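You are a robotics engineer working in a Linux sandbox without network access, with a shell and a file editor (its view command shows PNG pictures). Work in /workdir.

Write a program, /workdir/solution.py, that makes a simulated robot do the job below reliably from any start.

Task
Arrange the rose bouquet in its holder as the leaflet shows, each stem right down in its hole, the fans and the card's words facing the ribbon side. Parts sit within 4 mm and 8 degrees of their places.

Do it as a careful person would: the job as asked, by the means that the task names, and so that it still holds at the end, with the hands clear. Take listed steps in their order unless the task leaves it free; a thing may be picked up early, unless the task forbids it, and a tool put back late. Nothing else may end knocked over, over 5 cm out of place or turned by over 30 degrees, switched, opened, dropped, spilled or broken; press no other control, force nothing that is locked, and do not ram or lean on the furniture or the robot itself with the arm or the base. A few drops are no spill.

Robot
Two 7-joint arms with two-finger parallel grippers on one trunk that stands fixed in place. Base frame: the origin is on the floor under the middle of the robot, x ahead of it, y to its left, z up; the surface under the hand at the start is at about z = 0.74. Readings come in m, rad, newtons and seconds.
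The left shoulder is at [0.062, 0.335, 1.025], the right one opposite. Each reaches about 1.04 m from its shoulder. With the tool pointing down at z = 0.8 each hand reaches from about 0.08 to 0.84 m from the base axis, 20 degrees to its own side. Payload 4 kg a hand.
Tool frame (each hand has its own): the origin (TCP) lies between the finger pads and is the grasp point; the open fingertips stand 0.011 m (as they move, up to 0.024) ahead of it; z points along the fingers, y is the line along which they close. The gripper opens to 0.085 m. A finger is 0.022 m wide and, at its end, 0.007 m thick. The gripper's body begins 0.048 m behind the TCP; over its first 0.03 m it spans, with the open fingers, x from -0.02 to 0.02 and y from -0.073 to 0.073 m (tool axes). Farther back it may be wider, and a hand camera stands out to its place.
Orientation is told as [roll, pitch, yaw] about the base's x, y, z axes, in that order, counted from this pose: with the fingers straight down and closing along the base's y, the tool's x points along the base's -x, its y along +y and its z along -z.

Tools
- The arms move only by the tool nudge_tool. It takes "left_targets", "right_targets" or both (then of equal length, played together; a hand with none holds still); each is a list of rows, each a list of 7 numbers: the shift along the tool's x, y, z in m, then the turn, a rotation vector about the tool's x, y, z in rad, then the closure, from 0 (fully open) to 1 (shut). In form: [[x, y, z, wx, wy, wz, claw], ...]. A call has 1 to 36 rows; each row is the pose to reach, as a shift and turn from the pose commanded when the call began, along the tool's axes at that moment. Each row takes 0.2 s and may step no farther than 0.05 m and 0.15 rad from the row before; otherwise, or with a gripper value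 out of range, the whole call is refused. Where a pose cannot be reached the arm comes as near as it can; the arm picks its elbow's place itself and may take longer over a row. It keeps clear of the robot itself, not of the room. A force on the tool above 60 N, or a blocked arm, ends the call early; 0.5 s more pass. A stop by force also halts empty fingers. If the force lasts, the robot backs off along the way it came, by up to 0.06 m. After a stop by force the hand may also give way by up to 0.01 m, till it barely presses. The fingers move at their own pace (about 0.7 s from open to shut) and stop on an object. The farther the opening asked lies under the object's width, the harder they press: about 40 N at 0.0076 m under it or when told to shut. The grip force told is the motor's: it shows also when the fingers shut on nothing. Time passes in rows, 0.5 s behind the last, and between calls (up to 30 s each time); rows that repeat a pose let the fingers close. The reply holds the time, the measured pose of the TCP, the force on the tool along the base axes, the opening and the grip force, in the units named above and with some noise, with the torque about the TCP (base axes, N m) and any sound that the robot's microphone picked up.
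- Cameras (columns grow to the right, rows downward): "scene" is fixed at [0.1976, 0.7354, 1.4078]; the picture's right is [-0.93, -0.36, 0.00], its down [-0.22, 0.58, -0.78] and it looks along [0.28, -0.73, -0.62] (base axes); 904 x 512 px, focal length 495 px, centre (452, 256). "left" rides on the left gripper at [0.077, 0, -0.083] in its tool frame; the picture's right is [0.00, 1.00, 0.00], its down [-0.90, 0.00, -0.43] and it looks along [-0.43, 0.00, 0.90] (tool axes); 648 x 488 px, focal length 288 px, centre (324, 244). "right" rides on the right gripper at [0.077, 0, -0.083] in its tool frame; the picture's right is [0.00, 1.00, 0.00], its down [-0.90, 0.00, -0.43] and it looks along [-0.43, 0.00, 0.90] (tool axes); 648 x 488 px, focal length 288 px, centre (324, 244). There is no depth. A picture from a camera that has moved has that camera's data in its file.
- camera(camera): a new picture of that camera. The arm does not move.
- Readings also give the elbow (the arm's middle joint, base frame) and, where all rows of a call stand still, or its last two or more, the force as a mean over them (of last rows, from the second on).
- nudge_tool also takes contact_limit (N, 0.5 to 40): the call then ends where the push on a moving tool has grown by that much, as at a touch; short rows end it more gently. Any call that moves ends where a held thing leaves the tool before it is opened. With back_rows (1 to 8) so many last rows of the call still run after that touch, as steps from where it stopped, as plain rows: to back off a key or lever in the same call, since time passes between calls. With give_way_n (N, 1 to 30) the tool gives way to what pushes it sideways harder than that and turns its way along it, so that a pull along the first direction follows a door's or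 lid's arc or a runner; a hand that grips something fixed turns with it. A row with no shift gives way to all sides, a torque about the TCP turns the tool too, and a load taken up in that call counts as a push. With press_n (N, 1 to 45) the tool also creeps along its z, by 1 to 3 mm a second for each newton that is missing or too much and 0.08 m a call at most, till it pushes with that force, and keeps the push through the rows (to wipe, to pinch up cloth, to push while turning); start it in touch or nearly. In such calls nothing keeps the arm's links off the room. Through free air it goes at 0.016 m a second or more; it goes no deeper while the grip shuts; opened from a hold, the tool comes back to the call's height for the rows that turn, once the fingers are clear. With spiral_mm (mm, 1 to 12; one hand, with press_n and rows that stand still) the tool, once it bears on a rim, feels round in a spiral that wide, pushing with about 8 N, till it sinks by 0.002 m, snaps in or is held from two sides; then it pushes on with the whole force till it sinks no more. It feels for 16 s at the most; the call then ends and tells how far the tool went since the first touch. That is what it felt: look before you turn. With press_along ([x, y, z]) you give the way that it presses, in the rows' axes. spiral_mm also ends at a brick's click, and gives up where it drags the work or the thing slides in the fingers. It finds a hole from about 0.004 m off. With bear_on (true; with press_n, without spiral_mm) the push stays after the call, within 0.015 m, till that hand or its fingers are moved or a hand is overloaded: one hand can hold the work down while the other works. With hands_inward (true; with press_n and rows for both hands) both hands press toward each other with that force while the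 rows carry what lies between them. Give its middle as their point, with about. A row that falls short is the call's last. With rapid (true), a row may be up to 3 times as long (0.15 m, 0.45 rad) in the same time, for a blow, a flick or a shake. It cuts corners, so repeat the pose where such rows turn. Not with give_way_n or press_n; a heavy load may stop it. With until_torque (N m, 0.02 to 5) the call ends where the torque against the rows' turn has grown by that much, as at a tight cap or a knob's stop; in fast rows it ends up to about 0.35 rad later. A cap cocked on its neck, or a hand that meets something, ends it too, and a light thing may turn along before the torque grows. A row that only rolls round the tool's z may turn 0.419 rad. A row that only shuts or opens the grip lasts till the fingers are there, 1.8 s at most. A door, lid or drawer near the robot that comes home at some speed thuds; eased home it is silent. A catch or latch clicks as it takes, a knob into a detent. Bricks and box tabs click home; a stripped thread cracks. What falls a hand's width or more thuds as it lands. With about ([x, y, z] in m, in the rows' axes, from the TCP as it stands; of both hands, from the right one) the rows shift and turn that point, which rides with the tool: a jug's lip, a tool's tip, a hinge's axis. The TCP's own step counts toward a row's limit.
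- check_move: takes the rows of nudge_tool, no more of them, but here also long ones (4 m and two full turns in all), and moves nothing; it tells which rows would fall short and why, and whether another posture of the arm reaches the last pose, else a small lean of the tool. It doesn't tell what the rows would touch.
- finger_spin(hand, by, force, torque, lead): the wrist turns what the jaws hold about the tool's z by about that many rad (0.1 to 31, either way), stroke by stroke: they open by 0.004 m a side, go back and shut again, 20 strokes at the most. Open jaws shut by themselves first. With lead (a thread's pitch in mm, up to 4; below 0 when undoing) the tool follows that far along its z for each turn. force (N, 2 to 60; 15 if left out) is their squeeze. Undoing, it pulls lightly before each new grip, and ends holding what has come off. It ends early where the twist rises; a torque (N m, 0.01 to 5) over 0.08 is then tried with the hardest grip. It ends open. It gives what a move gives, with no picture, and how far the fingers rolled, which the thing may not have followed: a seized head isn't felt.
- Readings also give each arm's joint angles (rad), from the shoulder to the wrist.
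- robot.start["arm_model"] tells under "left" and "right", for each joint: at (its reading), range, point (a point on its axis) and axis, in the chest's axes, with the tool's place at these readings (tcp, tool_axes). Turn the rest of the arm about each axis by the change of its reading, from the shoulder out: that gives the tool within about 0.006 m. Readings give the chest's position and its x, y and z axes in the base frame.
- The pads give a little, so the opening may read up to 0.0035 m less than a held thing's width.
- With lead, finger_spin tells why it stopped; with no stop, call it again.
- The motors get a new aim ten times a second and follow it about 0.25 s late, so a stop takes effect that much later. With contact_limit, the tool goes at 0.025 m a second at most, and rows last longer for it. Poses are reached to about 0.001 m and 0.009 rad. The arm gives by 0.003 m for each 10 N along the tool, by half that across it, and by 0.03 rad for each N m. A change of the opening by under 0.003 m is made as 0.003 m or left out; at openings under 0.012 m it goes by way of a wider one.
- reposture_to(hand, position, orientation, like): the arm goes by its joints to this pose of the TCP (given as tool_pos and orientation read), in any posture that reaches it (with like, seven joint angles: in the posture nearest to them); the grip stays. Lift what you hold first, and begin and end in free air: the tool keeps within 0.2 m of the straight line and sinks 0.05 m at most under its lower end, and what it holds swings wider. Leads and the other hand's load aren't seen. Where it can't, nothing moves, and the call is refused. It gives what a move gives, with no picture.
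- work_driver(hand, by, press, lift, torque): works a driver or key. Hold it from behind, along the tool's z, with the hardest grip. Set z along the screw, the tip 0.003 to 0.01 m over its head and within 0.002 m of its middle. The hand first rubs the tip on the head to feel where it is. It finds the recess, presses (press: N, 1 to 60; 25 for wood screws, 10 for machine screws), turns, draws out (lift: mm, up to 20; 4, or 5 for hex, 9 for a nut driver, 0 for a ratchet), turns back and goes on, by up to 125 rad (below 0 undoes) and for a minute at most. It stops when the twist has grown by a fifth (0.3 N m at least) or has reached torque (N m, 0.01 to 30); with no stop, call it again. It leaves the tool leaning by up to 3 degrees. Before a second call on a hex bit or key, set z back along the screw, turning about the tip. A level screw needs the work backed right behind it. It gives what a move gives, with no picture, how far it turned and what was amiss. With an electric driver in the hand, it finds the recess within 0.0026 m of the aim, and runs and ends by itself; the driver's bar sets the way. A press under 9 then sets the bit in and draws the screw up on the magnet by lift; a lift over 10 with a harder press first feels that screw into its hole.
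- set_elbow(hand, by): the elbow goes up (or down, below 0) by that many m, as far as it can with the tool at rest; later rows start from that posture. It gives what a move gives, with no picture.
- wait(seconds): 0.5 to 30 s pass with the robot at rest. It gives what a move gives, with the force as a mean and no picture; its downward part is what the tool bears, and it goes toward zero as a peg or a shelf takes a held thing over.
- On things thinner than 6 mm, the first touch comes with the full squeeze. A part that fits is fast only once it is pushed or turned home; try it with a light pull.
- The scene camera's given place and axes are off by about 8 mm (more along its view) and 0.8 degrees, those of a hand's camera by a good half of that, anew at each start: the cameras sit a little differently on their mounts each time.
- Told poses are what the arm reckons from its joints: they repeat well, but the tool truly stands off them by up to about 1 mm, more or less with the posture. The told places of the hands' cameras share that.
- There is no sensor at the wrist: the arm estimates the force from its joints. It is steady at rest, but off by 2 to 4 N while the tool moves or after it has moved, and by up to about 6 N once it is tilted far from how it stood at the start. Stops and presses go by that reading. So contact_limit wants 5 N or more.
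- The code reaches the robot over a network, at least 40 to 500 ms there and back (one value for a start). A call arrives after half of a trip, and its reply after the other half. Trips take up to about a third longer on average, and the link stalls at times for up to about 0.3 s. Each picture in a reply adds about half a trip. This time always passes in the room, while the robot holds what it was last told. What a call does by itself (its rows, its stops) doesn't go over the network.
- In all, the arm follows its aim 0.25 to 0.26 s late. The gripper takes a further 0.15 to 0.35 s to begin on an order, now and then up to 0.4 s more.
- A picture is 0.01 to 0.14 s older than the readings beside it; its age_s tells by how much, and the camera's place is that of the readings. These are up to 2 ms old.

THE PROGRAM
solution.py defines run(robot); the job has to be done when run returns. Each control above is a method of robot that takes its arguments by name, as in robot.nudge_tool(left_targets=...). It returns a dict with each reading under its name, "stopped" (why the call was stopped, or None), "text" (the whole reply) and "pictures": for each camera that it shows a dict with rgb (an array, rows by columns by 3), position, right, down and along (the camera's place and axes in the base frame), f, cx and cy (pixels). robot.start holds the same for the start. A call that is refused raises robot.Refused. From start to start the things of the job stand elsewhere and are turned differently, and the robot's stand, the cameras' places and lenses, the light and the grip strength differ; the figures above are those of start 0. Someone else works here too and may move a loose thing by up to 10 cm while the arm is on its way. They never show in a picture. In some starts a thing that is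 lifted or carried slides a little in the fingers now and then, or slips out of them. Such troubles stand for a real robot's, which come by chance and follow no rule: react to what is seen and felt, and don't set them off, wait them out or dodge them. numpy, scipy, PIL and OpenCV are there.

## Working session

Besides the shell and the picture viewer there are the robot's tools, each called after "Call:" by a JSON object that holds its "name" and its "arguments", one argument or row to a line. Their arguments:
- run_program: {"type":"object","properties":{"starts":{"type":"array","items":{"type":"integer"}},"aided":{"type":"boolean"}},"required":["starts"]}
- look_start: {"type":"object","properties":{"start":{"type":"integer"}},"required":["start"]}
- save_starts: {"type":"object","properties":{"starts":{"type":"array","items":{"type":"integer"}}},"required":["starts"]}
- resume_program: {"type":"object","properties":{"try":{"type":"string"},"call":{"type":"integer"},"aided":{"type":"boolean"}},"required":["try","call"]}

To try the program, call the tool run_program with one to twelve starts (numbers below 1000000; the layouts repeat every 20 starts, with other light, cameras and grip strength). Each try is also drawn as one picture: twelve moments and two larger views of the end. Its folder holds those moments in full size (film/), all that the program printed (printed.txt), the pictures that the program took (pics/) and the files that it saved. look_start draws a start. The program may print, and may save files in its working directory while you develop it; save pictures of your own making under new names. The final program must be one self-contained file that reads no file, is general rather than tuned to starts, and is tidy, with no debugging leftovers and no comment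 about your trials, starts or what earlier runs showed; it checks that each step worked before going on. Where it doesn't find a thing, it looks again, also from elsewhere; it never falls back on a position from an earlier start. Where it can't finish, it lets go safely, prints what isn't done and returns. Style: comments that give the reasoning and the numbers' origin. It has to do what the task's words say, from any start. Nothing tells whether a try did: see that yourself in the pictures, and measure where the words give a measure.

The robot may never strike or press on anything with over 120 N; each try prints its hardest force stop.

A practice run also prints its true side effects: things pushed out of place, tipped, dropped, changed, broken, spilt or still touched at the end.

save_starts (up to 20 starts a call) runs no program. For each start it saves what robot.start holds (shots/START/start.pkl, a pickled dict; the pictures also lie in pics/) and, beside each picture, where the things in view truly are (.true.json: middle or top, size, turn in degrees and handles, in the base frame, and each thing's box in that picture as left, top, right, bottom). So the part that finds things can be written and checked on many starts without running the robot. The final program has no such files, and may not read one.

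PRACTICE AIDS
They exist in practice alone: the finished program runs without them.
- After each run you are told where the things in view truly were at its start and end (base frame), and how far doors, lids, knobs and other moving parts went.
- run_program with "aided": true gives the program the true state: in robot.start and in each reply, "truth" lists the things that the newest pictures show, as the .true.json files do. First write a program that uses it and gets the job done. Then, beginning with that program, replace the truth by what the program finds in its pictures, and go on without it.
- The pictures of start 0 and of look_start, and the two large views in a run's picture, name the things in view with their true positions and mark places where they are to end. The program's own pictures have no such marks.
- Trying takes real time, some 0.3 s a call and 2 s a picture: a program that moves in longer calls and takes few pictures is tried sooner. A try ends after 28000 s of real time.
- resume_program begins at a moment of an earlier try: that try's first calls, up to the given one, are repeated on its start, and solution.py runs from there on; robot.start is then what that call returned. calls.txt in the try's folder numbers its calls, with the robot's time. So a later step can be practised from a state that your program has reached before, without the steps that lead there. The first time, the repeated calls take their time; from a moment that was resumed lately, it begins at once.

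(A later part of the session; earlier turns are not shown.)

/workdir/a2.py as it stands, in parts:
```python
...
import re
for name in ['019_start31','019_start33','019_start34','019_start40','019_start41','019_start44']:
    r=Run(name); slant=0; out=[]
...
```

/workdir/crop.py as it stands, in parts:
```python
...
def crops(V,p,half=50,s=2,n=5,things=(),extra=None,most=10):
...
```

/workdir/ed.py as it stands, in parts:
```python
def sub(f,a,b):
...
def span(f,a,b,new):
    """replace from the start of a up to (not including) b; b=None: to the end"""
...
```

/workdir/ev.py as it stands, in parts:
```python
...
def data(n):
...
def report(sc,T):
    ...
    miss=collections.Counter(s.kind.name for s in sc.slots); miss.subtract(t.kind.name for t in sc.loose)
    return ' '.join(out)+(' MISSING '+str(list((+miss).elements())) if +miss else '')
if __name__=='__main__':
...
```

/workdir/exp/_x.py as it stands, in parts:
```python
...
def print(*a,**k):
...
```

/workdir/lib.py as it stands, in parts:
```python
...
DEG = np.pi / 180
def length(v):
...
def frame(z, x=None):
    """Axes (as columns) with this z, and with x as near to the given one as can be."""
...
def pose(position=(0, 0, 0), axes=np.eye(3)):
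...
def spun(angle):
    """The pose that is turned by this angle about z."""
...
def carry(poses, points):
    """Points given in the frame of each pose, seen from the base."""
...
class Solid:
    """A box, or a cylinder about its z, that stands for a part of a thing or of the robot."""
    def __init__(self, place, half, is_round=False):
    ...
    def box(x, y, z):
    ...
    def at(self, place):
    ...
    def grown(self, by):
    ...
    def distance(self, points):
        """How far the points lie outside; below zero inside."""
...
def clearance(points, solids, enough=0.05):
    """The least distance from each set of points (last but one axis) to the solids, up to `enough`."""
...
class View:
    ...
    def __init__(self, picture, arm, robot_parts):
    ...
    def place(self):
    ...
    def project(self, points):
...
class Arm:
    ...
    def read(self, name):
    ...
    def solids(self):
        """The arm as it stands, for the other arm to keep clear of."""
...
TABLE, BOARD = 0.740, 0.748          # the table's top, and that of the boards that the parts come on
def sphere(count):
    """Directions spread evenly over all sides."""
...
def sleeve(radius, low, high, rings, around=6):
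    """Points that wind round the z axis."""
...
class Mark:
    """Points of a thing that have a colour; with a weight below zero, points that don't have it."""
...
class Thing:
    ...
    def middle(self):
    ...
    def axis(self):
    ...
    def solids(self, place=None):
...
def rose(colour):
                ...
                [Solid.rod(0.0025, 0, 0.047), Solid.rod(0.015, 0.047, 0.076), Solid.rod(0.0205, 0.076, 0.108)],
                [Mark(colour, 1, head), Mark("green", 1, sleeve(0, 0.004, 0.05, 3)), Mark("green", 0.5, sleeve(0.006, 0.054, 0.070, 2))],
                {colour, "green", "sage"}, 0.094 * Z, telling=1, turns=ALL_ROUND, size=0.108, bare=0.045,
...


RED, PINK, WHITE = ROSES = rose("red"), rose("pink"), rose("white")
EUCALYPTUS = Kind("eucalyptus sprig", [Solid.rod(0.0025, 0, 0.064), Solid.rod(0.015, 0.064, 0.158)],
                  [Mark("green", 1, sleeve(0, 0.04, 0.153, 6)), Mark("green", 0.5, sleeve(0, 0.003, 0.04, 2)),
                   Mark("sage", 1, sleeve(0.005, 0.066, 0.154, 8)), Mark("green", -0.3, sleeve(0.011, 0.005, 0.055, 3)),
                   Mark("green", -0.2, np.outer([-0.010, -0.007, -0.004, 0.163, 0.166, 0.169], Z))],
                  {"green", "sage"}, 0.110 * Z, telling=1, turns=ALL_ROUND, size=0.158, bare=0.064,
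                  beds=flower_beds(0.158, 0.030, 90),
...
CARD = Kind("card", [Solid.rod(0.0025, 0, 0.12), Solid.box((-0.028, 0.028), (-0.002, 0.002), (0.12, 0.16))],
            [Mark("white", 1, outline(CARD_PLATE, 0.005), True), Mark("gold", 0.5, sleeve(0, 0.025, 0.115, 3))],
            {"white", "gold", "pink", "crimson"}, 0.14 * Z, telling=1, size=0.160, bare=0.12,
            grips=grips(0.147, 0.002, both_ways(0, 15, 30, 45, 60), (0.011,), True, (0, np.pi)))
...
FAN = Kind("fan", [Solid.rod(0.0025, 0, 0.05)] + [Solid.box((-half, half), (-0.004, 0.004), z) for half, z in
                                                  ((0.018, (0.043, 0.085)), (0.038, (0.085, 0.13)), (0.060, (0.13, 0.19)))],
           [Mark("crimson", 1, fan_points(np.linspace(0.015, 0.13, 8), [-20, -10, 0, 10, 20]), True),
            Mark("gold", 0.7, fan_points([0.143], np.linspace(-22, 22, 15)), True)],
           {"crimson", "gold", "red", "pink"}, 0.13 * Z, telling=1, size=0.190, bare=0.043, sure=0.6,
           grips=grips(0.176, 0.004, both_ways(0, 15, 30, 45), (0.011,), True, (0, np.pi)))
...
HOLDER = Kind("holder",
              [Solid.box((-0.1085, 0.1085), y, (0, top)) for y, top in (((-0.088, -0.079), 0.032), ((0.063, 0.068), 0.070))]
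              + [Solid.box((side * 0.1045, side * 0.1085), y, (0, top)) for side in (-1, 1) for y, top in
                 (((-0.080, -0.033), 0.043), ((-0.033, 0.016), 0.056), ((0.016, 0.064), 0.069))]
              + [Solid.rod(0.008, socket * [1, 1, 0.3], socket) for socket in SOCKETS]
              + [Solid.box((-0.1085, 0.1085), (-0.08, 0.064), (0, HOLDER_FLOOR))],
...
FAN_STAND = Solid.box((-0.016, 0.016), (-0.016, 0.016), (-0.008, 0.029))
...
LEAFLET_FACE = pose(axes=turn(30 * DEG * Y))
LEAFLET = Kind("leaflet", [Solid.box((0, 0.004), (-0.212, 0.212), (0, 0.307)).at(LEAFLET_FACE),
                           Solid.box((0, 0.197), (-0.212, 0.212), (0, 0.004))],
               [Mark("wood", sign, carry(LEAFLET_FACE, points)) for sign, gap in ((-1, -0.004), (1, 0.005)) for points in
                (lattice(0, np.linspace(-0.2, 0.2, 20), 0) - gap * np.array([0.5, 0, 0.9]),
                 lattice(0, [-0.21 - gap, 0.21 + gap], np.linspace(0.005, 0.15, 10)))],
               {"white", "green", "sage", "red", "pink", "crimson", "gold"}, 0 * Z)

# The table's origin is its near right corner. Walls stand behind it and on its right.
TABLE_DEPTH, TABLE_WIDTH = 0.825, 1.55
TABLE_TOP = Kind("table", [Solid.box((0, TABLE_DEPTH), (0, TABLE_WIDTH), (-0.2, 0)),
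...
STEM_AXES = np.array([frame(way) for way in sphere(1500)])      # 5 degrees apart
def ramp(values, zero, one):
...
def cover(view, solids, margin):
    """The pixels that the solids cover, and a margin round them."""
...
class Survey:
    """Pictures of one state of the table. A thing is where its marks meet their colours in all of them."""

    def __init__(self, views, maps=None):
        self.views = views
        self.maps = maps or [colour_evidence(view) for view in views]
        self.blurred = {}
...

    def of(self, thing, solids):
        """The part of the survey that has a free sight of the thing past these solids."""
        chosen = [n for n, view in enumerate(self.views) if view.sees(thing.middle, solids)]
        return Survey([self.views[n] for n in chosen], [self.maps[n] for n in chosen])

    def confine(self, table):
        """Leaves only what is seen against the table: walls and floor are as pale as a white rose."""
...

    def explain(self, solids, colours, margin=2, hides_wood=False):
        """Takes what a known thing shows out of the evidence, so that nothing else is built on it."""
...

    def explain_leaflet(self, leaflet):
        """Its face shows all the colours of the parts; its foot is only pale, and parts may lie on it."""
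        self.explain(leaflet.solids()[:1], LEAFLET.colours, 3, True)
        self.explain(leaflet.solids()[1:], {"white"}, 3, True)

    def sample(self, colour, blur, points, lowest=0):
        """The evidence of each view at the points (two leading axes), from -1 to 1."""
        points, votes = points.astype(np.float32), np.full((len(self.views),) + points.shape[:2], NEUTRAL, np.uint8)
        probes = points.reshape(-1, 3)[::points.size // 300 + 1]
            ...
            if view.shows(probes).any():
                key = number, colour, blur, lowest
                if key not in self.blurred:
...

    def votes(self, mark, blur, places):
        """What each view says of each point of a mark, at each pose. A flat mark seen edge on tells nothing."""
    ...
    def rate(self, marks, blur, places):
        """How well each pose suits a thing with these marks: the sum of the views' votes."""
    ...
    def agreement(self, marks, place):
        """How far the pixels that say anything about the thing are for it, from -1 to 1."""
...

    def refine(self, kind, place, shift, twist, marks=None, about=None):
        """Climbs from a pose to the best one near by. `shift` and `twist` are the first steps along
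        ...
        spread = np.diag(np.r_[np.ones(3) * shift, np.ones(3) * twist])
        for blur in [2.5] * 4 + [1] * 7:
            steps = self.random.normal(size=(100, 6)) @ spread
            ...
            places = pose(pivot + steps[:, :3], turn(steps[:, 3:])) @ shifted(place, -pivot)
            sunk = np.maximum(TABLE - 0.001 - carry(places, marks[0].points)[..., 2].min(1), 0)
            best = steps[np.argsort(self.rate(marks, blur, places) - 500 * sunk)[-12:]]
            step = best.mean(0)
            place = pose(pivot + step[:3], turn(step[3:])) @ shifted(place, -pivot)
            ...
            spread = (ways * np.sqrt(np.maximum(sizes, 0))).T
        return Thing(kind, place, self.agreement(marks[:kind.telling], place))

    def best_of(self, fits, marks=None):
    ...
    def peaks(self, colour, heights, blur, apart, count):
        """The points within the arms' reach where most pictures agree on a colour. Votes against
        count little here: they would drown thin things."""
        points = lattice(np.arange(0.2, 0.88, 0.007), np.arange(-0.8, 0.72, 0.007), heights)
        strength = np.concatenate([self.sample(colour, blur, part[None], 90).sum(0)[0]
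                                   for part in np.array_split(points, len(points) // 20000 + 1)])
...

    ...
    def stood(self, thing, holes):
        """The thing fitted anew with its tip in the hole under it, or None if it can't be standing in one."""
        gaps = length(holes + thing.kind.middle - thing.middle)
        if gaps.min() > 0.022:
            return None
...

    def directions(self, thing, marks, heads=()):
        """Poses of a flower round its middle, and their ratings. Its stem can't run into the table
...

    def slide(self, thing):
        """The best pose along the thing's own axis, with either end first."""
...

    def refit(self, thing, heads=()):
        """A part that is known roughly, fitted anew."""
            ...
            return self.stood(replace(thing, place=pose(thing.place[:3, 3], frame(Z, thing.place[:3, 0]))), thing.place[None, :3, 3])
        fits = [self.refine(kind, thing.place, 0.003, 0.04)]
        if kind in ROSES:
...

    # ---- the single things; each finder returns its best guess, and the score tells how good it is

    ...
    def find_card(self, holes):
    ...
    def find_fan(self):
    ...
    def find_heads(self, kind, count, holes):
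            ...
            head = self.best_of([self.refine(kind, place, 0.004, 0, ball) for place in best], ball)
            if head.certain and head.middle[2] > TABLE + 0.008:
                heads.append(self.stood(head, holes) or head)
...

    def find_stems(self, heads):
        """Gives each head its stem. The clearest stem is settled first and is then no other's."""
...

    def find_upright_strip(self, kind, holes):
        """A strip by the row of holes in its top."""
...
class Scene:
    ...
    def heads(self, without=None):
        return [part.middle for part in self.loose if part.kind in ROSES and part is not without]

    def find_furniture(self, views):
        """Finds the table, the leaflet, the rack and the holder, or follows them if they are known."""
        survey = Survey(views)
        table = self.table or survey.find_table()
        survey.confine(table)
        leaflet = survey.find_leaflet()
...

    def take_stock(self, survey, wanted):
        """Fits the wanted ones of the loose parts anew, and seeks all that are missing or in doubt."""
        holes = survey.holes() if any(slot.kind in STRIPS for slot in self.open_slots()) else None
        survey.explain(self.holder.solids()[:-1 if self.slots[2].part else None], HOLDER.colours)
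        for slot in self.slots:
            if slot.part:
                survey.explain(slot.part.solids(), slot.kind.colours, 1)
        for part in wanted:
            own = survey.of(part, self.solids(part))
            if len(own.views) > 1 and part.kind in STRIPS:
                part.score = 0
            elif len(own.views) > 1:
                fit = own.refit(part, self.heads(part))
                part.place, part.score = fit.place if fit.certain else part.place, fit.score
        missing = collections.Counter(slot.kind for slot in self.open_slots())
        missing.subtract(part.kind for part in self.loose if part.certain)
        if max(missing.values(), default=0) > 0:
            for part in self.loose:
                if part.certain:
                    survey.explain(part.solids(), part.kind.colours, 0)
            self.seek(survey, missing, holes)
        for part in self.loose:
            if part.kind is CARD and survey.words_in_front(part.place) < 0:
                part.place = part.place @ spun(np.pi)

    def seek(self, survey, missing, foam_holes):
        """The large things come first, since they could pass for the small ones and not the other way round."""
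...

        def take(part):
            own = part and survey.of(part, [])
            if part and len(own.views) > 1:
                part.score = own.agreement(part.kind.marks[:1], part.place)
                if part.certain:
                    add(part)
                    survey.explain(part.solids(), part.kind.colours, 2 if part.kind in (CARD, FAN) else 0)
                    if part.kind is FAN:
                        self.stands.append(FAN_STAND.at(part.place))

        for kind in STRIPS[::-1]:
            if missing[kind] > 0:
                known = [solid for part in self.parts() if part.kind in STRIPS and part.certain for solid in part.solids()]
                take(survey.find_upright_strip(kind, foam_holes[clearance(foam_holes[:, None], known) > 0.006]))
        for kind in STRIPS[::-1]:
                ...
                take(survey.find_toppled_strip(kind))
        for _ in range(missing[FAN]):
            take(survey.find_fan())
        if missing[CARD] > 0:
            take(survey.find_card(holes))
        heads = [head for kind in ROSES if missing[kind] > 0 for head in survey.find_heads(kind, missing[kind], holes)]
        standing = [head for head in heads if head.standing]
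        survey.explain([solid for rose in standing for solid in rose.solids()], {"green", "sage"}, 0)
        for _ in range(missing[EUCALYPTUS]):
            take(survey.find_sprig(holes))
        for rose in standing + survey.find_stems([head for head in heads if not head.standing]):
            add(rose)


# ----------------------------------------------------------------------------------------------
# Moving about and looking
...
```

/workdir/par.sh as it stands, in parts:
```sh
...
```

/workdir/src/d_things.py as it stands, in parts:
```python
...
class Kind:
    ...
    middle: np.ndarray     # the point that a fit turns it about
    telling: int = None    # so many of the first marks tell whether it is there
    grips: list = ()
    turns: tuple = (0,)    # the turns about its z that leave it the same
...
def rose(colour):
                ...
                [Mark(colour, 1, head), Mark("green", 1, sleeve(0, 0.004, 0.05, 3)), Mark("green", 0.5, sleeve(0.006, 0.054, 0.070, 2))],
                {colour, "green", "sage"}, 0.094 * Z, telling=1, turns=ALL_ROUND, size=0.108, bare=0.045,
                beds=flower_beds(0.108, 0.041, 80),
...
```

View /workdir/tmp/a.png

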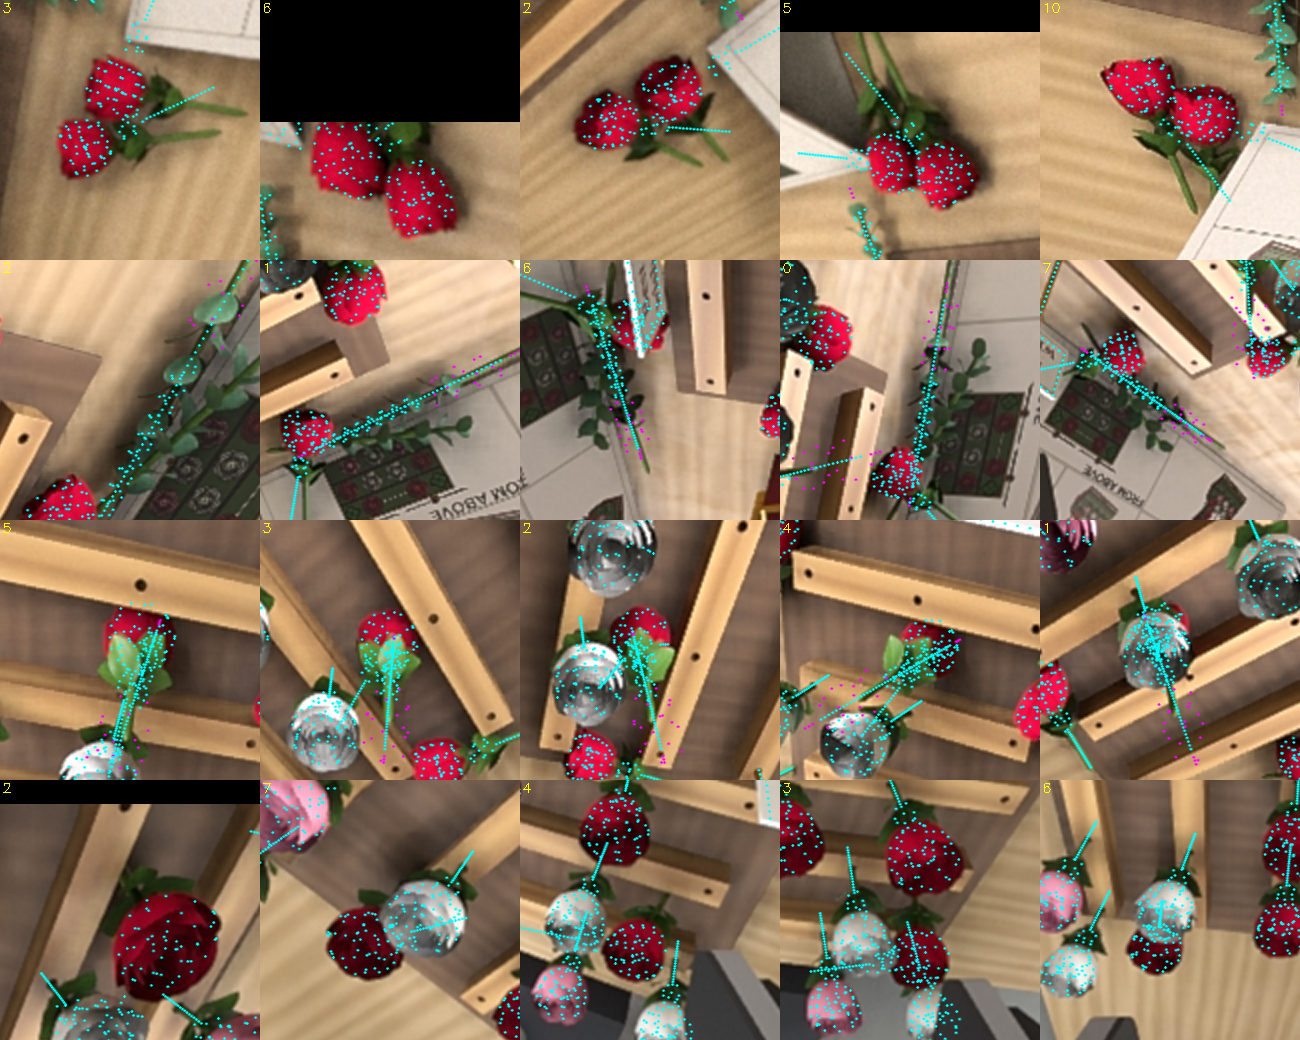

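```bash
cd /workdir && python3 - <<'EOF'
from crop import *
ims=[]
for n in ('17','020_start51','019_start44'):
    V,T=data(n); sc=Scene(); sc.find_furniture(V); F=sc.leaflet.place@LEAFLET_FACE
    ys,zs=np.meshgrid(np.arange(0.22,-0.22,-0.001),np.arange(0.31,-0.01,-0.001)); G=carry(F,np.dstack([0*ys,ys,zs]).reshape(-1,3)).reshape(*ys.shape,3).astype(np.float32)
    st=[]
    for v in V:
        im=cv2.remap(bgr(v.rgb),v.project(G),None,cv2.INTER_LINEAR).astype(float); m=cv2.remap((~cover(v,v.robot_parts,7)).astype(np.uint8),v.project(G),None,cv2.INTER_NEAREST)>0
        if (v.eye-F[:3,3])@F[:3,0]<-0.1: im[~m]=np.nan; st.append(im)
    im=np.nan_to_num(np.nanmedian(st,0)).astype(np.uint8)
    for y in range(-200,201,50): cv2.putText(im,str(y),(210-y,318),0,0.3,(255,0,0)); cv2.line(im,(220-y,0),(220-y,310),(255,200,0))
    for z in range(0,301,50): cv2.line(im,(0,310-z),(440,310-z),(255,200,0))
    ims.append(im)
show(ims,3)
EOF
```

```text
<stdin>:10: RuntimeWarning: All-NaN slice encountered
```

View /workdir/tmp/a.png

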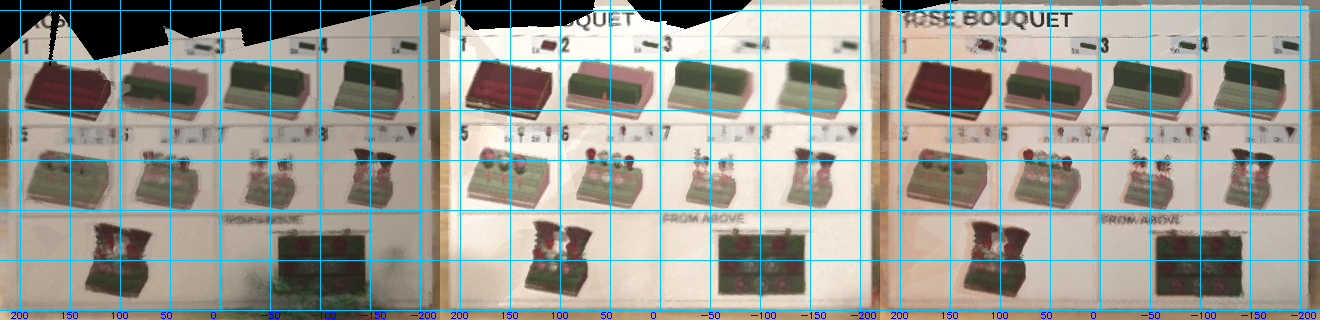

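```bash
cd /workdir && python3 - <<'EOF'
from ed import *
sub('d','''
# The table's origin''','''# Its lowest row of panels, against which parts may lean, is blank but for two pictures.
LEAFLET_PRINT = [Solid.box((0, 0.001), y, z).at(LEAFLET_FACE) for y, z in
                 (((-0.212, 0.212), (0.098, 0.307)), ((0.066, 0.139), (0.012, 0.092)), ((-0.149, -0.053), (0.012, 0.084)))]

# The table's origin''')
span('e','    def explain_leaflet','    def sample','''    def explain_leaflet(self, leaflet):
        self.explain([picture.at(leaflet.place) for picture in LEAFLET_PRINT], LEAFLET.colours, 2, True)
        self.explain(leaflet.solids(), {"white"}, 3, True)

''')
sub('e','''    def __init__(self, views, maps=None):
        self.views = views
''','''    def __init__(self, views, maps=None, firm=()):
        self.views = views
        self.firm = list(firm)      # the solids that a flower may lie on, and can't lie in
''')
sub('e','[self.maps[n] for n in chosen])','[self.maps[n] for n in chosen], self.firm)')
span('e','    def directions','    def slide','''    def oddness(self, kind, places, heads):
        """What speaks against each pose of a flower, in votes: a stem that runs through a firm thing or
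        through one of these heads, and a little, one that rests on nothing."""
        stems = carry(places, np.outer(np.arange(0, kind.size - 0.04, 0.012), Z))
        gaps = clearance(stems, self.firm, 0.03)
        through = sum(length(stems - head).min(1) < 0.014 for head in heads)
        return 10 * ramp(gaps, -0.004, -0.010) + ramp(gaps, 0.008, 0.025) + 5 * through

    def pointing(self, thing, marks, heads, known=()):
        """A flower whose middle is known, fitted in the likeliest of its directions, or a known one. Next
        to a thin stem the first search is coarse, so several of its results are followed up."""
        kind, starts = thing.kind, list(known)
        places = pose(thing.middle - STEM_AXES @ kind.middle, STEM_AXES)
        ratings = self.rate(marks, 2, places) - self.oddness(kind, places, heads)
        for _ in range(4):
            starts.append(places[np.argmax(ratings)])
            ratings[STEM_AXES[:, :, 2] @ starts[-1][:3, 2] > np.cos(11 * DEG)] = -np.inf
        fits = [self.refine(kind, place, 0.002, 0.04) for place in starts]
        places = np.array([fit.place for fit in fits])
        merits = self.rate(marks, 0.7, places) - self.oddness(kind, places, heads)
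        return fits[np.argmax(merits)], merits.max()

''')
span('e','''        fits = [self.refine(kind, thing.place, 0.003, 0.04)]''','    # ---- the single','''        fit = self.refine(kind, thing.place, 0.003, 0.04)
        if kind in ROSES:
            return self.pointing(fit, kind.marks[1:], heads, [thing.place])[0]
        return self.best_of([fit, self.refine(kind, self.slide(fit), 0.002, 0.02)]) if kind is EUCALYPTUS else fit

''')
span('e','    def find_stems','    def find_upright_strip','''    def find_stems(self, heads, middles):
        """Gives each head its stem. The clearest stem is settled first and is then no other's."""
        def guess(head):
            return self.pointing(head, head.kind.marks[1:], middles[length(middles - head.middle) > 0.001])

        for head in sorted(heads, key=lambda head: -guess(head)[1]):
            found = replace(guess(head)[0], score=head.score)
            self.explain(found.solids()[:2], {"green", "sage"}, 0)
            yield found

    def find_sprig(self, holes, heads):
        fits = []
        for spot in self.peaks("sage", np.arange(0.755, 0.95, 0.009), 3, 0.025, 5):
            fit = self.refit(self.pointing(Thing(EUCALYPTUS, pose(spot - EUCALYPTUS.middle)), EUCALYPTUS.marks, heads)[0])
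            if abs(fit.axis[2]) > 0.95:       # it can be upright only in a hole
                fits.append(self.stood(Thing(EUCALYPTUS, pose([*fit.middle[:2], BOARD])), holes))
            elif self.oddness(EUCALYPTUS, fit.place[None], heads)[0] < 4:
                fits.append(fit)
        return self.best_of(list(filter(None, fits)))

''')
sub('e',"gaps = length(holes + thing.kind.middle - thing.middle)\n        if gaps.min() > 0.022:","gaps = length((holes + thing.kind.middle - thing.middle) * [1, 1, thing.kind in ROSES])\n        if gaps.min() > 0.022:")
sub('e',"self.stood(Thing(EUCALYPTUS, pose([*fit.middle[:2], BOARD])), holes)","self.stood(fit, holes)")
sub('f','''        survey = Survey(views)
        survey.confine(self.table)
''','''        survey = Survey(views, firm=self.solids(*[part for part in self.parts() if part.kind not in STRIPS]))
        survey.confine(self.table)
''')
sub('f',"if part.kind in ROSES and part is not without]","if part.kind in ROSES and part.certain and part is not without]")
span('f','    def take_stock','    def seek','''    def take_stock(self, survey, wanted):
        """Fits the wanted ones of the loose parts anew, and seeks all that are missing or in doubt.
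        Each part that is settled is taken out of the evidence for the next."""
        holes = survey.holes() if any(slot.kind in STRIPS for slot in self.open_slots()) else None
        survey.explain(self.holder.solids()[:-1 if self.slots[2].part else None], HOLDER.colours)
        for part in self.parts():
            if part.certain and part not in wanted:
                survey.explain(part.solids(), part.kind.colours, 1)
        for part in sorted(wanted, key=lambda part: (not part.standing, part.kind in ROSES, -part.score)):
            own = survey.of(part, self.solids(part))
            if len(own.views) > 1 and part.kind in STRIPS:
                part.score = 0
            elif len(own.views) > 1:
                fit = own.refit(part, self.heads(part))
                part.place, part.score = fit.place if fit.certain else part.place, fit.score
            if part.certain:
                survey.explain(part.solids(), part.kind.colours, 0)
        missing = collections.Counter(slot.kind for slot in self.open_slots())
        missing.subtract(part.kind for part in self.loose if part.certain)
        if max(missing.values(), default=0) > 0:
            self.seek(survey, missing, holes)
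        for part in self.loose:
            if part.kind is CARD and survey.words_in_front(part.place) < 0:
                part.place = part.place @ spun(np.pi)

''')
span('f','''        for _ in range(missing[FAN]):''',None,'''        for _ in range(missing[FAN]):
            take(survey.find_fan()) or take(survey.find_fallen(FAN))
        if missing[CARD] > 0:
            take(survey.find_card(holes)) or take(survey.find_fallen(CARD))
        heads = [head for kind in ROSES if missing[kind] > 0 for head in survey.find_heads(kind, missing[kind], holes)]
        middles = np.reshape(self.heads() + [head.middle for head in heads], (-1, 3))
        for rose in filter(lambda head: head.standing, heads):
            add(rose)
            survey.explain([solid.grown(0.002) for solid in rose.solids()], {"green", "sage"}, 0)
        for _ in range(missing[EUCALYPTUS]):
            take(survey.find_sprig(holes, middles))
        for rose in survey.find_stems([head for head in heads if not head.standing], middles):
            add(rose)
''')
span('f','''        def take(part):''','        for kind in STRIPS[::-1]:','''        def take(part):
            own = part and survey.of(part, [])
            if not part or len(own.views) < 2:
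                return False
            part.score = own.agreement(part.kind.marks[:1], part.place)
            if part.certain:
                add(part)
                survey.explain(part.solids(), part.kind.colours, 2 if part.kind in (CARD, FAN) else 0)
                survey.firm += part.solids() if part.kind in STRIPS else []
                if part.kind is FAN and part.standing:
                    self.stands.append(FAN_STAND.at(part.place))
            return part.certain

''')
sub('ev.py',"list((+miss).elements()))","list((+miss).elements()))+str([t['centre'] for t in T if 'rose' in t['name'] and min(length(carry(p.place,0.054*Z)-t['centre']) for p in sc.loose)>0.02])")
EOF
./par.sh ev.py $(seq 10 29) 019_start{31,33,34,40,41,44} 020_start{51,53,54,62,64,71}
```

```text
019_start31  18
019_start33 whi89:6/1/0.87 19
019_start34 hol0:1/0/0.48 euc92:7/2/0.79 18
019_start40  MISSING ['white rose'][[0.491, -0.09, 0.794]] 19
019_start41  20
019_start44  20
020_start51 euc92:6/2/0.94 **red88:13/-2/0.96@[,0.61,-0.16,,0.76] **red85:51/5/0.96@[,0.62,-0.11,,0.76] 19
020_start53 euc79:7/1/0.83 whi89:7/-0/0.89 19
020_start54 euc92:5/2/0.77 19
020_start62  20
020_start64 whi83:7/-4/0.89 19
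020_start71 **red85:50/-10/0.97@[,0.62,-0.12,,0.76] 18
10  14
11 **red88:12/-14/0.96@[,0.61,-0.15,,0.76] 14
12  14
13 euc79:6/1/0.90 whi89:7/1/0.92 14
14  15
15 euc92:7/2/0.80 whi85:7/-1/0.82 16
16  16
17 **euc92:40/39/0.92@[,0.73,-0.08,,0.77] red180:10/-3/0.42 15
18 **red13:23/14/0.67@[,0.37,-0.41,,0.86] MISSING ['red rose'][[0.368, -0.434, 0.801], [0.575, -0.626, 0.755]] 15
19 hol0:3/0/0.39 tal0:7/0/0.94 med0:7/0/0.89 low0:7/0/0.90 **euc87:15/7/0.84@[,0.74,-0.11,,0.74] red101:6/-0/0.83 whi87:5/-1/0.97 pin84:7/-0/0.75 whi89:6/2/0.93 16
20  MISSING ['white rose'][[0.491, -0.09, 0.794]] 19
21 whi87:5/-1/0.97 19
22 fan 0.65 fan 0.70 18
23 hol0:0/0/0.43 18
24 whi83:6/-5/0.91 19
25 pin2:5/8/0.89 whi2:5/4/0.80 **whi2:2/13/0.55 whi2:5/7/0.73 19
26 euc92:7/2/0.92 19
27 hol0:1/0/0.47 **red170:12/-1/0.60@[,0.55,-0.27,,0.75] 19
28 **red148:15/2/0.73@[,0.55,-0.26,,0.76] 19
29 low10:3/-8/0.81 euc92:6/1/0.93 21
```

```bash
cd /workdir
python3 - <<'EOF'
from crop import *
V,T=data('020_start51'); sc=Scene(); sc.find_furniture(V)
f=Survey.pointing
def g(self,thing,marks,heads,known=()):
    r=f(self,thing,marks,heads,known)
    if thing.kind is RED and thing.middle[0]>0.6:
        tr=min([t for t in T if 'rose' in t['name']],key=lambda t:abs(length(thing.middle-t['centre'])-0.04)+10*(t['centre'][0]<0.6))
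        out=[]
        for t in T:
            if 'rose' in t['name'] and t['centre'][0]>0.6:
                ax=frame(thing.middle-t['centre']); P=pose(thing.middle-ax@RED.middle,ax); P=self.refine(RED,P,0.002,0.04).place
                out.append((P[:3,2].round(2),self.rate(marks,0.7,P[None]).round(1),self.oddness(RED,P[None],heads).round(1)))
        print(thing.middle.round(3),'->',r[0].axis.round(2),round(r[1],1),self.oddness(RED,r[0].place[None],heads),'| true',out)
    return r
Survey.pointing=g
S=sc.survey(V); sc.take_stock(S,[])
print(sc.leaflet.place[:3,3],np.arctan2(*sc.leaflet.place[1::-1,0])/DEG)
S=sc.survey(V); p=[0.66,-0.13,0.76]
show(crops(V,p,50,2,6,most=6)+crops(V,p,50,2,6,most=6,extra=lambda k,v:cv2.cvtColor(S.maps[k]['green'],cv2.COLOR_GRAY2BGR)),6)
EOF
```

```text
[ 0.612 -0.155  0.76 ] -> [-0.81 -0.58  0.05] 0.7 [0.4363] | true [(array([-0.81, -0.58,  0.06]), array([1.1], dtype=float32), array([0.4])), (array([-0.96, -0.28,  0.06]), array([2.5], dtype=float32), array([0.5]))]
[ 0.624 -0.116  0.76 ] -> [-0.2  -0.98  0.06] -0.0 [0.] | true [(array([-0.99, -0.02,  0.13]), array([1.4], dtype=float32), array([0.1])), (array([-0.49,  0.82,  0.3 ]), array([1.5], dtype=float32), array([0.4]))]
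[ 0.612 -0.155  0.76 ] -> [-0.81 -0.58  0.05] 0.6 [0.4312] | true [(array([-0.81, -0.59,  0.04]), array([1.1], dtype=float32), array([0.4])), (array([-0.96, -0.28,  0.06]), array([2.5], dtype=float32), array([0.5]))]
[ 0.624 -0.116  0.76 ] -> [-0.19 -0.98 -0.  ] -0.0 [0.] | true [(array([-0.99, -0.  ,  0.13]), array([0.2], dtype=float32), array([0.1])), (array([-0.22,  0.48,  0.85]), array([-0.8], dtype=float32), array([10.]))]
[0.6154 0.1244 0.74  ] 2.589914376292147
```

View /workdir/tmp/a.png

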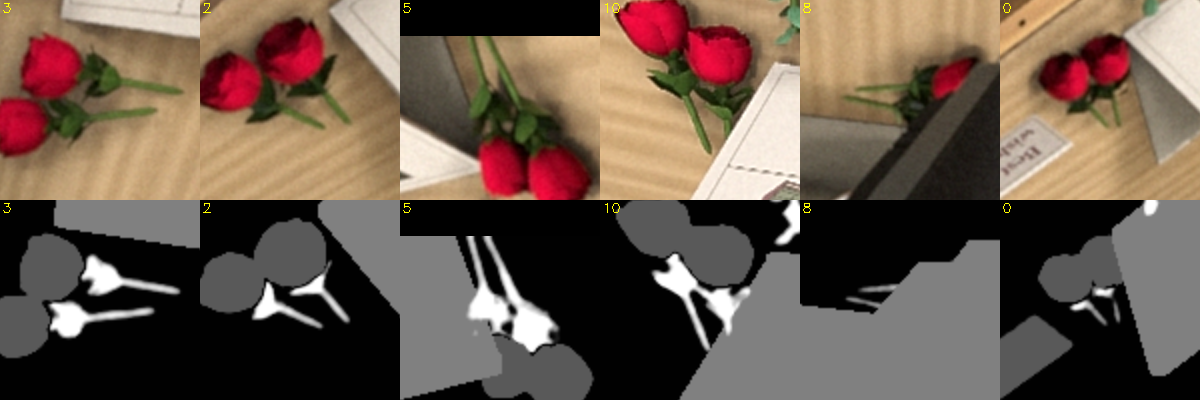

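```bash
cd /workdir && python3 - <<'EOF'
from ed import *
sub('e','''    def sample(self, colour, blur, points, lowest=0):
        """The evidence of each view at the points (two leading axes), from -1 to 1."""
''','''    def sample(self, colour, blur, points):
        """The evidence of each view at the points (two leading axes), from -1 to 1. In a coarse search,
        with much blur, votes against count little: they would drown thin things."""
        lowest = 100 if blur >= 2 and colour not in ("wood", "pine") else 0
''')
sub('e','key = number, colour, blur, lowest','key = number, colour, blur')
sub('e','''        """The points within the arms' reach where most pictures agree on a colour. Votes against
        count little here: they would drown thin things."""''','''        """The points within the arms' reach where most pictures agree on a colour."""''')
sub('e','part[None], 90)','part[None])')
EOF
./par.sh ev.py $(seq 10 29) 019_start{31,33,34,40,41,44} 020_start{51,53,54,62,64,71} | grep -v '^[0-9_a-z]*  [0-9]*$'
```

```text
019_start33 whi89:7/2/0.87 23
019_start34 hol0:1/0/0.48 euc92:7/1/0.79 red89:5/0/0.95 23
019_start40  MISSING ['white rose'][[0.491, -0.09, 0.794]] 23
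020_start51 euc92:6/2/0.94 19
020_start53 euc79:6/0/0.84 19
020_start54 euc92:5/2/0.77 19
020_start62 euc88:6/2/0.92 19
020_start64 whi83:8/-4/0.88 20
020_start71 **red88:41/-27/0.97@[,0.61,-0.09,,0.8,] 19
13 whi89:7/2/0.92 19
14 euc92:5/1/0.82 19
15 euc92:7/3/0.80 whi85:7/-1/0.82 20
17 **euc92:40/39/0.92@[,0.73,-0.08,,0.77] pin84:5/-1/0.60 MISSING ['red rose'][[0.517, -0.233, 0.802]] 18
18 **red13:19/15/0.67@[,0.37,-0.41,,0.85] MISSING ['red rose'][[0.575, -0.626, 0.755]] 19
19 hol0:2/0/0.39 tal0:7/0/0.94 med0:7/0/0.89 low0:7/0/0.90 **euc87:17/6/0.85@[,0.75,-0.11,,0.74] red101:6/-0/0.83 pin84:7/-0/0.75 whi89:5/2/0.93 19
20  MISSING ['white rose'][[0.491, -0.09, 0.794]] 22
21 whi87:6/-1/0.97 23
22 fan 0.65 fan 0.70 22
23 hol0:0/0/0.43 whi89:4/-6/0.92 red83:5/5/0.91 22
24 whi83:6/-5/0.91 23
25 pin2:5/8/0.89 whi2:5/4/0.80 **whi2:2/13/0.54 whi2:5/7/0.73 23
26 euc92:7/2/0.92 22
27 hol0:1/0/0.47 **red170:12/-1/0.60@[,0.55,-0.27,,0.75] 22
28 pin83:8/2/0.70 **red148:16/1/0.73@[,0.55,-0.25,,0.76] 22
29 low10:3/-8/0.81 euc92:6/1/0.93 23
```

```bash
cd /workdir && cat > vw.py <<'EOF'
from crop import *
ims=[]
for a in sys.argv[1:]:
    n,p=a.split('@'); p=np.array(eval(p))
    V,T=data(n); sc=Scene(); sc.find_furniture(V); sc.take_stock(sc.survey(V),[])
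    print(n,[(t['name'][:3],t['centre'],t['tilt']) for t in T if length(np.subtract(t['centre'],p))<0.07],[(desc(t),t.place[:3,3].round(3)) for t in sc.loose if length(t.middle-p)<0.07])
    ims+=crops(V,p,45,2,7,things=[t for t in sc.loose if t.kind not in STRIPS],most=7)
show(ims,7)
EOF
python3 vw.py 27@0.55,-0.27,0.78 28@0.55,-0.25,0.78 020_start71@0.63,-0.12,0.77
```

```text
27 [('sho', [0.509, -0.253, 0.802], 5), ('sho', [0.543, -0.275, 0.805], 170)] [('red ro@[ 0.552 -0.271  0.754] t169 s0.60', array([ 0.536, -0.277,  0.846]))]
28 [('sho', [0.51, -0.259, 0.802], 4), ('sho', [0.531, -0.27, 0.805], 148), ('euc', [0.587, -0.253, 0.827], 2)] [('red ro@[ 0.553 -0.254  0.756] t149 s0.73', array([ 0.517, -0.287,  0.837]))]
020_start71 [('sho', [0.662, -0.116, 0.756], 85), ('sho', [0.649, -0.145, 0.759], 88)] [('red ro@[ 0.615 -0.087  0.803] t61 s0.97', array([ 0.651, -0.161,  0.757])), ('red ro@[ 0.608 -0.156  0.763] t87 s0.96', array([ 0.698, -0.131,  0.757]))]
```

View /workdir/tmp/a.png

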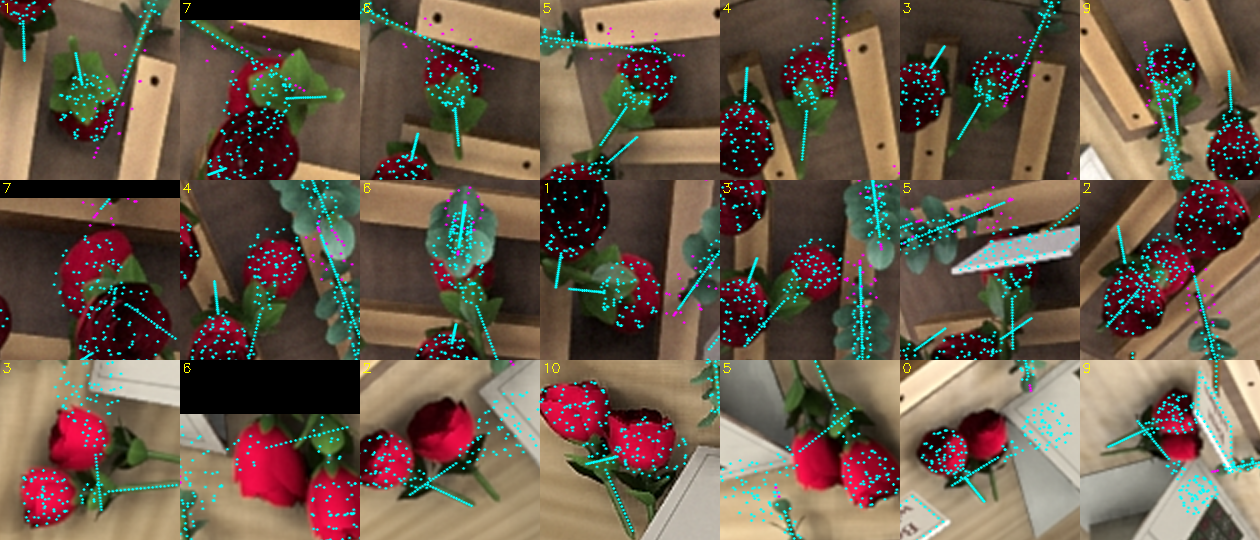

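```bash
cd /workdir && python3 - <<'EOF'
from ed import *
sub('d','''[Mark(colour, 1, head), Mark("green", 1, sleeve(0, 0.004, 0.05, 3)), Mark("green", 0.5, sleeve(0.006, 0.054, 0.070, 2))],''',
'''[Mark(colour, 1, head), Mark("green", 1, sleeve(0, 0.003, 0.05, 3)), Mark("green", 0.5, sleeve(0.006, 0.054, 0.070, 2)),
                 Mark("green", 0.3, sleeve(0, 0.002, 0.009, 1, 3)), Mark("green", -0.3, sleeve(0, -0.010, -0.003, 1, 3))],''')
sub('e','''    def confine(self''','''    def draft(self):
        """A copy, in which things can be explained away for the time being."""
        return Survey(self.views, [{colour: layer.copy() for colour, layer in maps.items()} for maps in self.maps], self.firm)

    def confine(self''')
sub('f','''        heads = [head for kind in ROSES if missing[kind] > 0 for head in survey.find_heads(kind, missing[kind], holes)]
''','''        draft = survey.draft()
        heads = [head for kind in ROSES if missing[kind] > 0 for head in draft.find_heads(kind, missing[kind], holes)]
''')
sub('f','''survey.explain([solid.grown(0.002) for solid in rose.solids()], {"green", "sage"}, 0)''','''survey.explain([solid.grown(0.002) for solid in rose.solids()], rose.kind.colours, 0)''')
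sub('e','''self.explain(found.solids()[:2], {"green", "sage"}, 0)''','''self.explain(found.solids(), found.kind.colours, 0)''')
sub('e','''        fits = [self.refine(kind, place, 0.002, 0.04) for place in starts]
        places = np.array([fit.place for fit in fits])
        merits = self.rate(marks, 0.7, places) - self.oddness(kind, places, heads)
''','''        fits = [self.refine(kind, place, 0.002, 0.04) for place in starts]
        places = np.array([fit.place for fit in fits])
        merits = self.rate(kind.marks, 0.7, places) - self.oddness(kind, places, heads)
''')
sub('e',"head.kind.marks[1:], middles","head.kind.marks[1:3], middles")
sub('e',"self.pointing(fit, kind.marks[1:], heads","self.pointing(fit, kind.marks[1:3], heads")
EOF
./par.sh ev.py 17 27 28 020_start71 11 020_start64 15 13;  python3 - <<'EOF'
from crop import *
for n,kind,p in (('019_start40',WHITE,[0.491,-0.09,0.754]),('17',RED,[0.517,-0.233,0.762])):
    V,T=data(n); sc=Scene(); sc.find_furniture(V)
    f=Survey.find_heads
    def g(self,k,count,holes):
        if k is kind:
            col=k.marks[0].colour; ball = [Mark(col, 1, sphere(40) * 0.0165 + k.middle), Mark(col, 0.3, sphere(8) * 0.007 + k.middle)]
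            r=f(self,k,count,holes); print([desc(h) for h in r])
            spots = self.peaks(col, np.arange(0.758, 0.92, 0.009), 5, 0.014, 4); print(spots.round(3).tolist())
            P=pose(p-k.middle); h=self.refine(k,P,0.004,0,ball); print('true',self.rate(ball,1,P[None]),self.agreement(ball,P),desc(h),self.votes(ball[0],1,P[None]).mean((1,2)).round(1))
            return r
        return f(self,k,count,holes)
    Survey.find_heads=g; sc.take_stock(sc.survey(V),[]); Survey.find_heads=f
EOF
```

```text
020_start64 whi83:6/-3/0.89 22
020_start71  22
11  17
13 euc79:6/1/0.90 18
15 euc92:6/2/0.80 whi85:5/-3/0.82 20
17 **euc92:39/40/0.91@[,0.74,-0.08,,0.77] MISSING ['red rose'][[0.517, -0.233, 0.802]] 17
27 hol0:1/0/0.47 21
28 **red148:16/0/0.72@[,0.55,-0.25,,0.76] 22
['white @[ 0.352 -0.359  0.842] t2 s0.85', 'white @[ 0.429 -0.281  0.842] t3 s0.72']
[[0.48, -0.093, 0.758], [0.501, -0.093, 0.758], [0.48, -0.079, 0.758], [0.473, -0.1, 0.776]]
true [1.1841] 0.3754473626613617 white @[ 0.49  -0.087  0.755] t0 s0.44 [ 0.4  0.   0.3  0.  -0.   0.2  0.3  0.1  0.2  0.2 -0.2 -0.1  0.   0.   0.   0.   0.   0.   0.   0. ]
['red ro@[ 0.572 -0.121  0.769] t0 s0.88', 'red ro@[ 0.68  -0.19   0.766] t0 s0.95', 'red ro@[ 0.501 -0.325  0.772] t0 s0.74']
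[[0.522, -0.24, 0.758], [0.522, -0.226, 0.758], [0.508, -0.24, 0.758], [0.508, -0.226, 0.758]]
true [1.5647] 0.30017220973968506 red ro@[ 0.516 -0.233  0.755] t0 s0.41 [-0.  -0.3  0.3  0.4  0.4  0.2  0.4  0.4 -0.2  0.   0.   0.   0.   0.   0.5 -0.1]
```

```bash
cd /workdir && python3 - <<'EOF'
from ed import *
sub('e','''    def refine(self''','''    def verdict(self, kind, marks, place):
        """The score of a thing. That of a part on a stem is told by its top, for which the stem can vouch
        if the top is half hidden."""
        if not kind.bare:
            return self.agreement(marks, place)
        top = self.agreement(marks[:1], place)
        return max(top, min(2 * top, self.agreement(marks[:2], place)))

    def refine(self''')
sub('e',"return Thing(kind, place, self.agreement(marks[:kind.telling], place))","return Thing(kind, place, self.verdict(kind, marks, place))")
sub('e','''        for blur in [2.5] * 4''','''        ground = [solid for solid in self.firm if kind.bare and solid.distance(carry(place, kind.middle)) < 0.04]
        for blur in [2.5] * 4''')
sub('e','''            sunk = np.maximum(TABLE - 0.001 - carry(places, marks[0].points)[..., 2].min(1), 0)
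            best = steps[np.argsort(self.rate(marks, blur, places) - 500 * sunk)[-12:]]
''','''            sunk = -clearance(carry(places, marks[0].points[::2]), ground, 0)
            best = steps[np.argsort(self.rate(marks, blur, places) - 300 * sunk)[-12:]]
''')
sub('e',"[-2:]]\n            head","[-3:]]\n            head")
sub('e',"if head.certain and head.middle[2] > TABLE + 0.008:","if head.score > kind.sure / 2:")
sub('e',"found = replace(guess(head)[0], score=head.score)","found = guess(head)[0]")
sub('f',"part.score = own.agreement(part.kind.marks[:1], part.place)","part.score = own.verdict(part.kind, part.kind.marks, part.place)")
sub('f','''        for rose in filter(lambda head: head.standing, heads):
            add(rose)
            survey.explain([solid.grown(0.002) for solid in rose.solids()], rose.kind.colours, 0)
''','''        for rose in heads:
            if rose.standing:
                take(rose)
''')
sub('f','''middles):
            add(rose)''','''middles):
            take(rose)''')
sub('e','''            found = guess(head)[0]
            self.explain(found.solids(), found.kind.colours, 0)
            yield found
''','''            yield guess(head)[0]
''')
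sub('e','''The clearest stem is settled first and is then no other's."""''','''The clearest comes first, so that it can be explained before the next."""''')
sub('f',"2 if part.kind in (CARD, FAN) else 0)","2 if part.standing or part.kind in (CARD, FAN) else 0)")
s=open('src/d_things.py').read()
s=s.replace("    telling: int = None    # so many of the first marks tell whether it is there\n","").replace("telling=1, ","")
open('src/d_things.py','w').write(s)
EOF
./par.sh ev.py $(seq 10 29) 019_start{31,33,34,40,41,44} 020_start{51,53,54,62,64,71} | grep -v '^[0-9_a-z]*  [0-9]*$'
```

```text
019_start34 hol0:1/0/0.48 euc92:7/2/0.79 24
019_start40  MISSING ['white rose'][[0.491, -0.09, 0.794]] 23
020_start51 euc92:6/2/0.94 22
020_start53 euc79:6/1/0.84 22
020_start54 euc92:5/2/0.77 22
020_start62 euc88:6/2/0.92 22
020_start64 whi83:6/-3/0.85 24
11 pin2:0/0/0.47 20
13 euc79:6/1/0.90 19
14 whi85:6/-0/0.69 19
15 euc92:6/2/0.80 whi85:5/-2/0.84 20
17 **euc92:38/35/0.91@[,0.74,-0.08,,0.77] MISSING ['red rose'][[0.517, -0.233, 0.802]] 17
18 red13:6/4/0.75 MISSING ['red rose'][[0.575, -0.626, 0.755]] 17
19 hol0:2/0/0.39 tal0:7/0/0.94 med0:7/0/0.89 low0:7/0/0.90 **euc87:16/4/0.84@[,0.75,-0.11,,0.74] red101:6/-1/0.87 pin84:6/-1/0.73 whi89:5/1/0.91 18
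20  MISSING ['white rose'][[0.491, -0.09, 0.794]] 20
21 whi87:5/-2/0.95 22
23 hol0:0/0/0.43 21
25 pin2:5/8/0.89 whi2:5/4/0.81 whi2:5/7/0.74 **whi2:2/13/0.55 23
26 euc92:7/2/0.92 22
27 hol0:1/0/0.47 22
28 red148:7/-1/0.72 22
29 low10:3/-8/0.81 euc92:6/1/0.93 25
```

```bash
cd /workdir && python3 - <<'EOF'
from crop import *
for n,kind,p in (('019_start40',WHITE,[0.491,-0.09,0.754]),('17',RED,[0.517,-0.233,0.762])):
    V,T=data(n); sc=Scene(); sc.find_furniture(V)
    f=Survey.find_heads; b=Survey.best_of; fs=Survey.find_stems
    def bb(self,fits,marks=None):
        if marks and fits[0].kind is kind: print('  ',[desc(h)[7:] for h in fits])
        return b(self,fits,marks)
    def gs(self,*a):
        for r in fs(self,*a): print('stem',desc(r),self.agreement(r.kind.marks[:1],r.place)); yield r
    Survey.best_of=bb; Survey.find_stems=gs; sc.take_stock(sc.survey(V),[]); Survey.best_of=b; Survey.find_stems=fs
EOF
python3 vw.py 25@0.42,-0.3,0.83 | cut -c1-600
```

```text
   ['[ 0.429 -0.279  0.845] t0 s0.87', '[ 0.429 -0.279  0.845] t0 s0.87', '[ 0.352 -0.356  0.843] t0 s0.93']
   ['[ 0.429 -0.279  0.845] t0 s0.87', '[ 0.429 -0.279  0.845] t0 s0.87', '[ 0.429 -0.279  0.845] t0 s0.87']
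   ['[ 0.429 -0.279  0.844] t0 s-0.65', '[ 0.35  -0.357  0.844] t0 s-0.37', '[ 0.35  -0.357  0.844] t0 s-0.37']
stem red ro@[ 0.574 -0.305  0.794] t79 s0.90 0.8944199681282043
stem red ro@[ 0.47  -0.139  0.76 ] t83 s0.90 0.9026455283164978
stem red ro@[ 0.477 -0.385  0.769] t81 s0.96 0.9555116891860962
   ['[ 0.572 -0.121  0.769] t0 s0.90', '[ 0.68  -0.19   0.766] t0 s0.96', '[ 0.572 -0.121  0.769] t0 s0.91']
   ['[ 0.68  -0.19   0.766] t0 s0.96', '[ 0.5   -0.325  0.772] t0 s0.75', '[ 0.68  -0.19   0.766] t0 s0.96']
   ['[ 0.501 -0.325  0.772] t0 s0.75', '[ 0.501 -0.325  0.772] t0 s0.75', '[ 0.501 -0.325  0.772] t0 s0.75']
   ['[ 0.573 -0.12   0.771] t0 s-0.47', '[ 0.501 -0.322  0.776] t0 s-0.47', '[ 0.681 -0.19   0.766] t0 s-0.08']
stem red ro@[ 0.574 -0.121  0.769] t87 s0.88 0.8821154236793518
stem red ro@[ 0.499 -0.325  0.77 ] t88 s0.82 0.8223379850387573
stem pink r@[ 0.322 -0.042  0.761] t84 s0.82 0.585172176361084
stem red ro@[ 0.679 -0.19   0.765] t110 s0.95 0.9504737854003906
25 [] [('white @[ 0.423 -0.232  0.841] t9 s0.74', array([ 0.418, -0.219,  0.748]))]
```

```bash
cd /workdir && python3 - <<'EOF'
from ed import *
sub('e',"np.argsort(self.rate(ball, 1, places))[-3:]","np.argsort(self.rate(ball, 2, places))[-3:]")
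EOF
./par.sh ev.py 019_start40 20 17 18; python3 - <<'EOF'
from crop import *
V,T=data('25'); sc=Scene(); sc.find_furniture(V); print(sc.rack.score,sc.rack.place[:3,3],np.arctan2(*sc.rack.place[1::-1,0])/DEG); S=sc.survey(V)
p=sc.rack.place[:3,3]
show(crops(V,p,150,1,4,[sc.rack],most=4)+crops(V,p,150,1,4,most=4,extra=lambda k,v:cv2.cvtColor(S.maps[k]['pine'],cv2.COLOR_GRAY2BGR)),4)
EOF
```

```text
019_start40  MISSING ['white rose'][[0.491, -0.09, 0.794]] 23
17 **euc92:38/35/0.91@[,0.74,-0.08,,0.77] MISSING ['red rose'][[0.517, -0.233, 0.802]] 18
18 red13:6/4/0.75 MISSING ['red rose'][[0.575, -0.626, 0.755]] 19
20  MISSING ['white rose'][[0.491, -0.09, 0.794]] 23
0.7817997336387634 [ 0.4571 -0.2189  0.74  ] -0.5092611636593456
```

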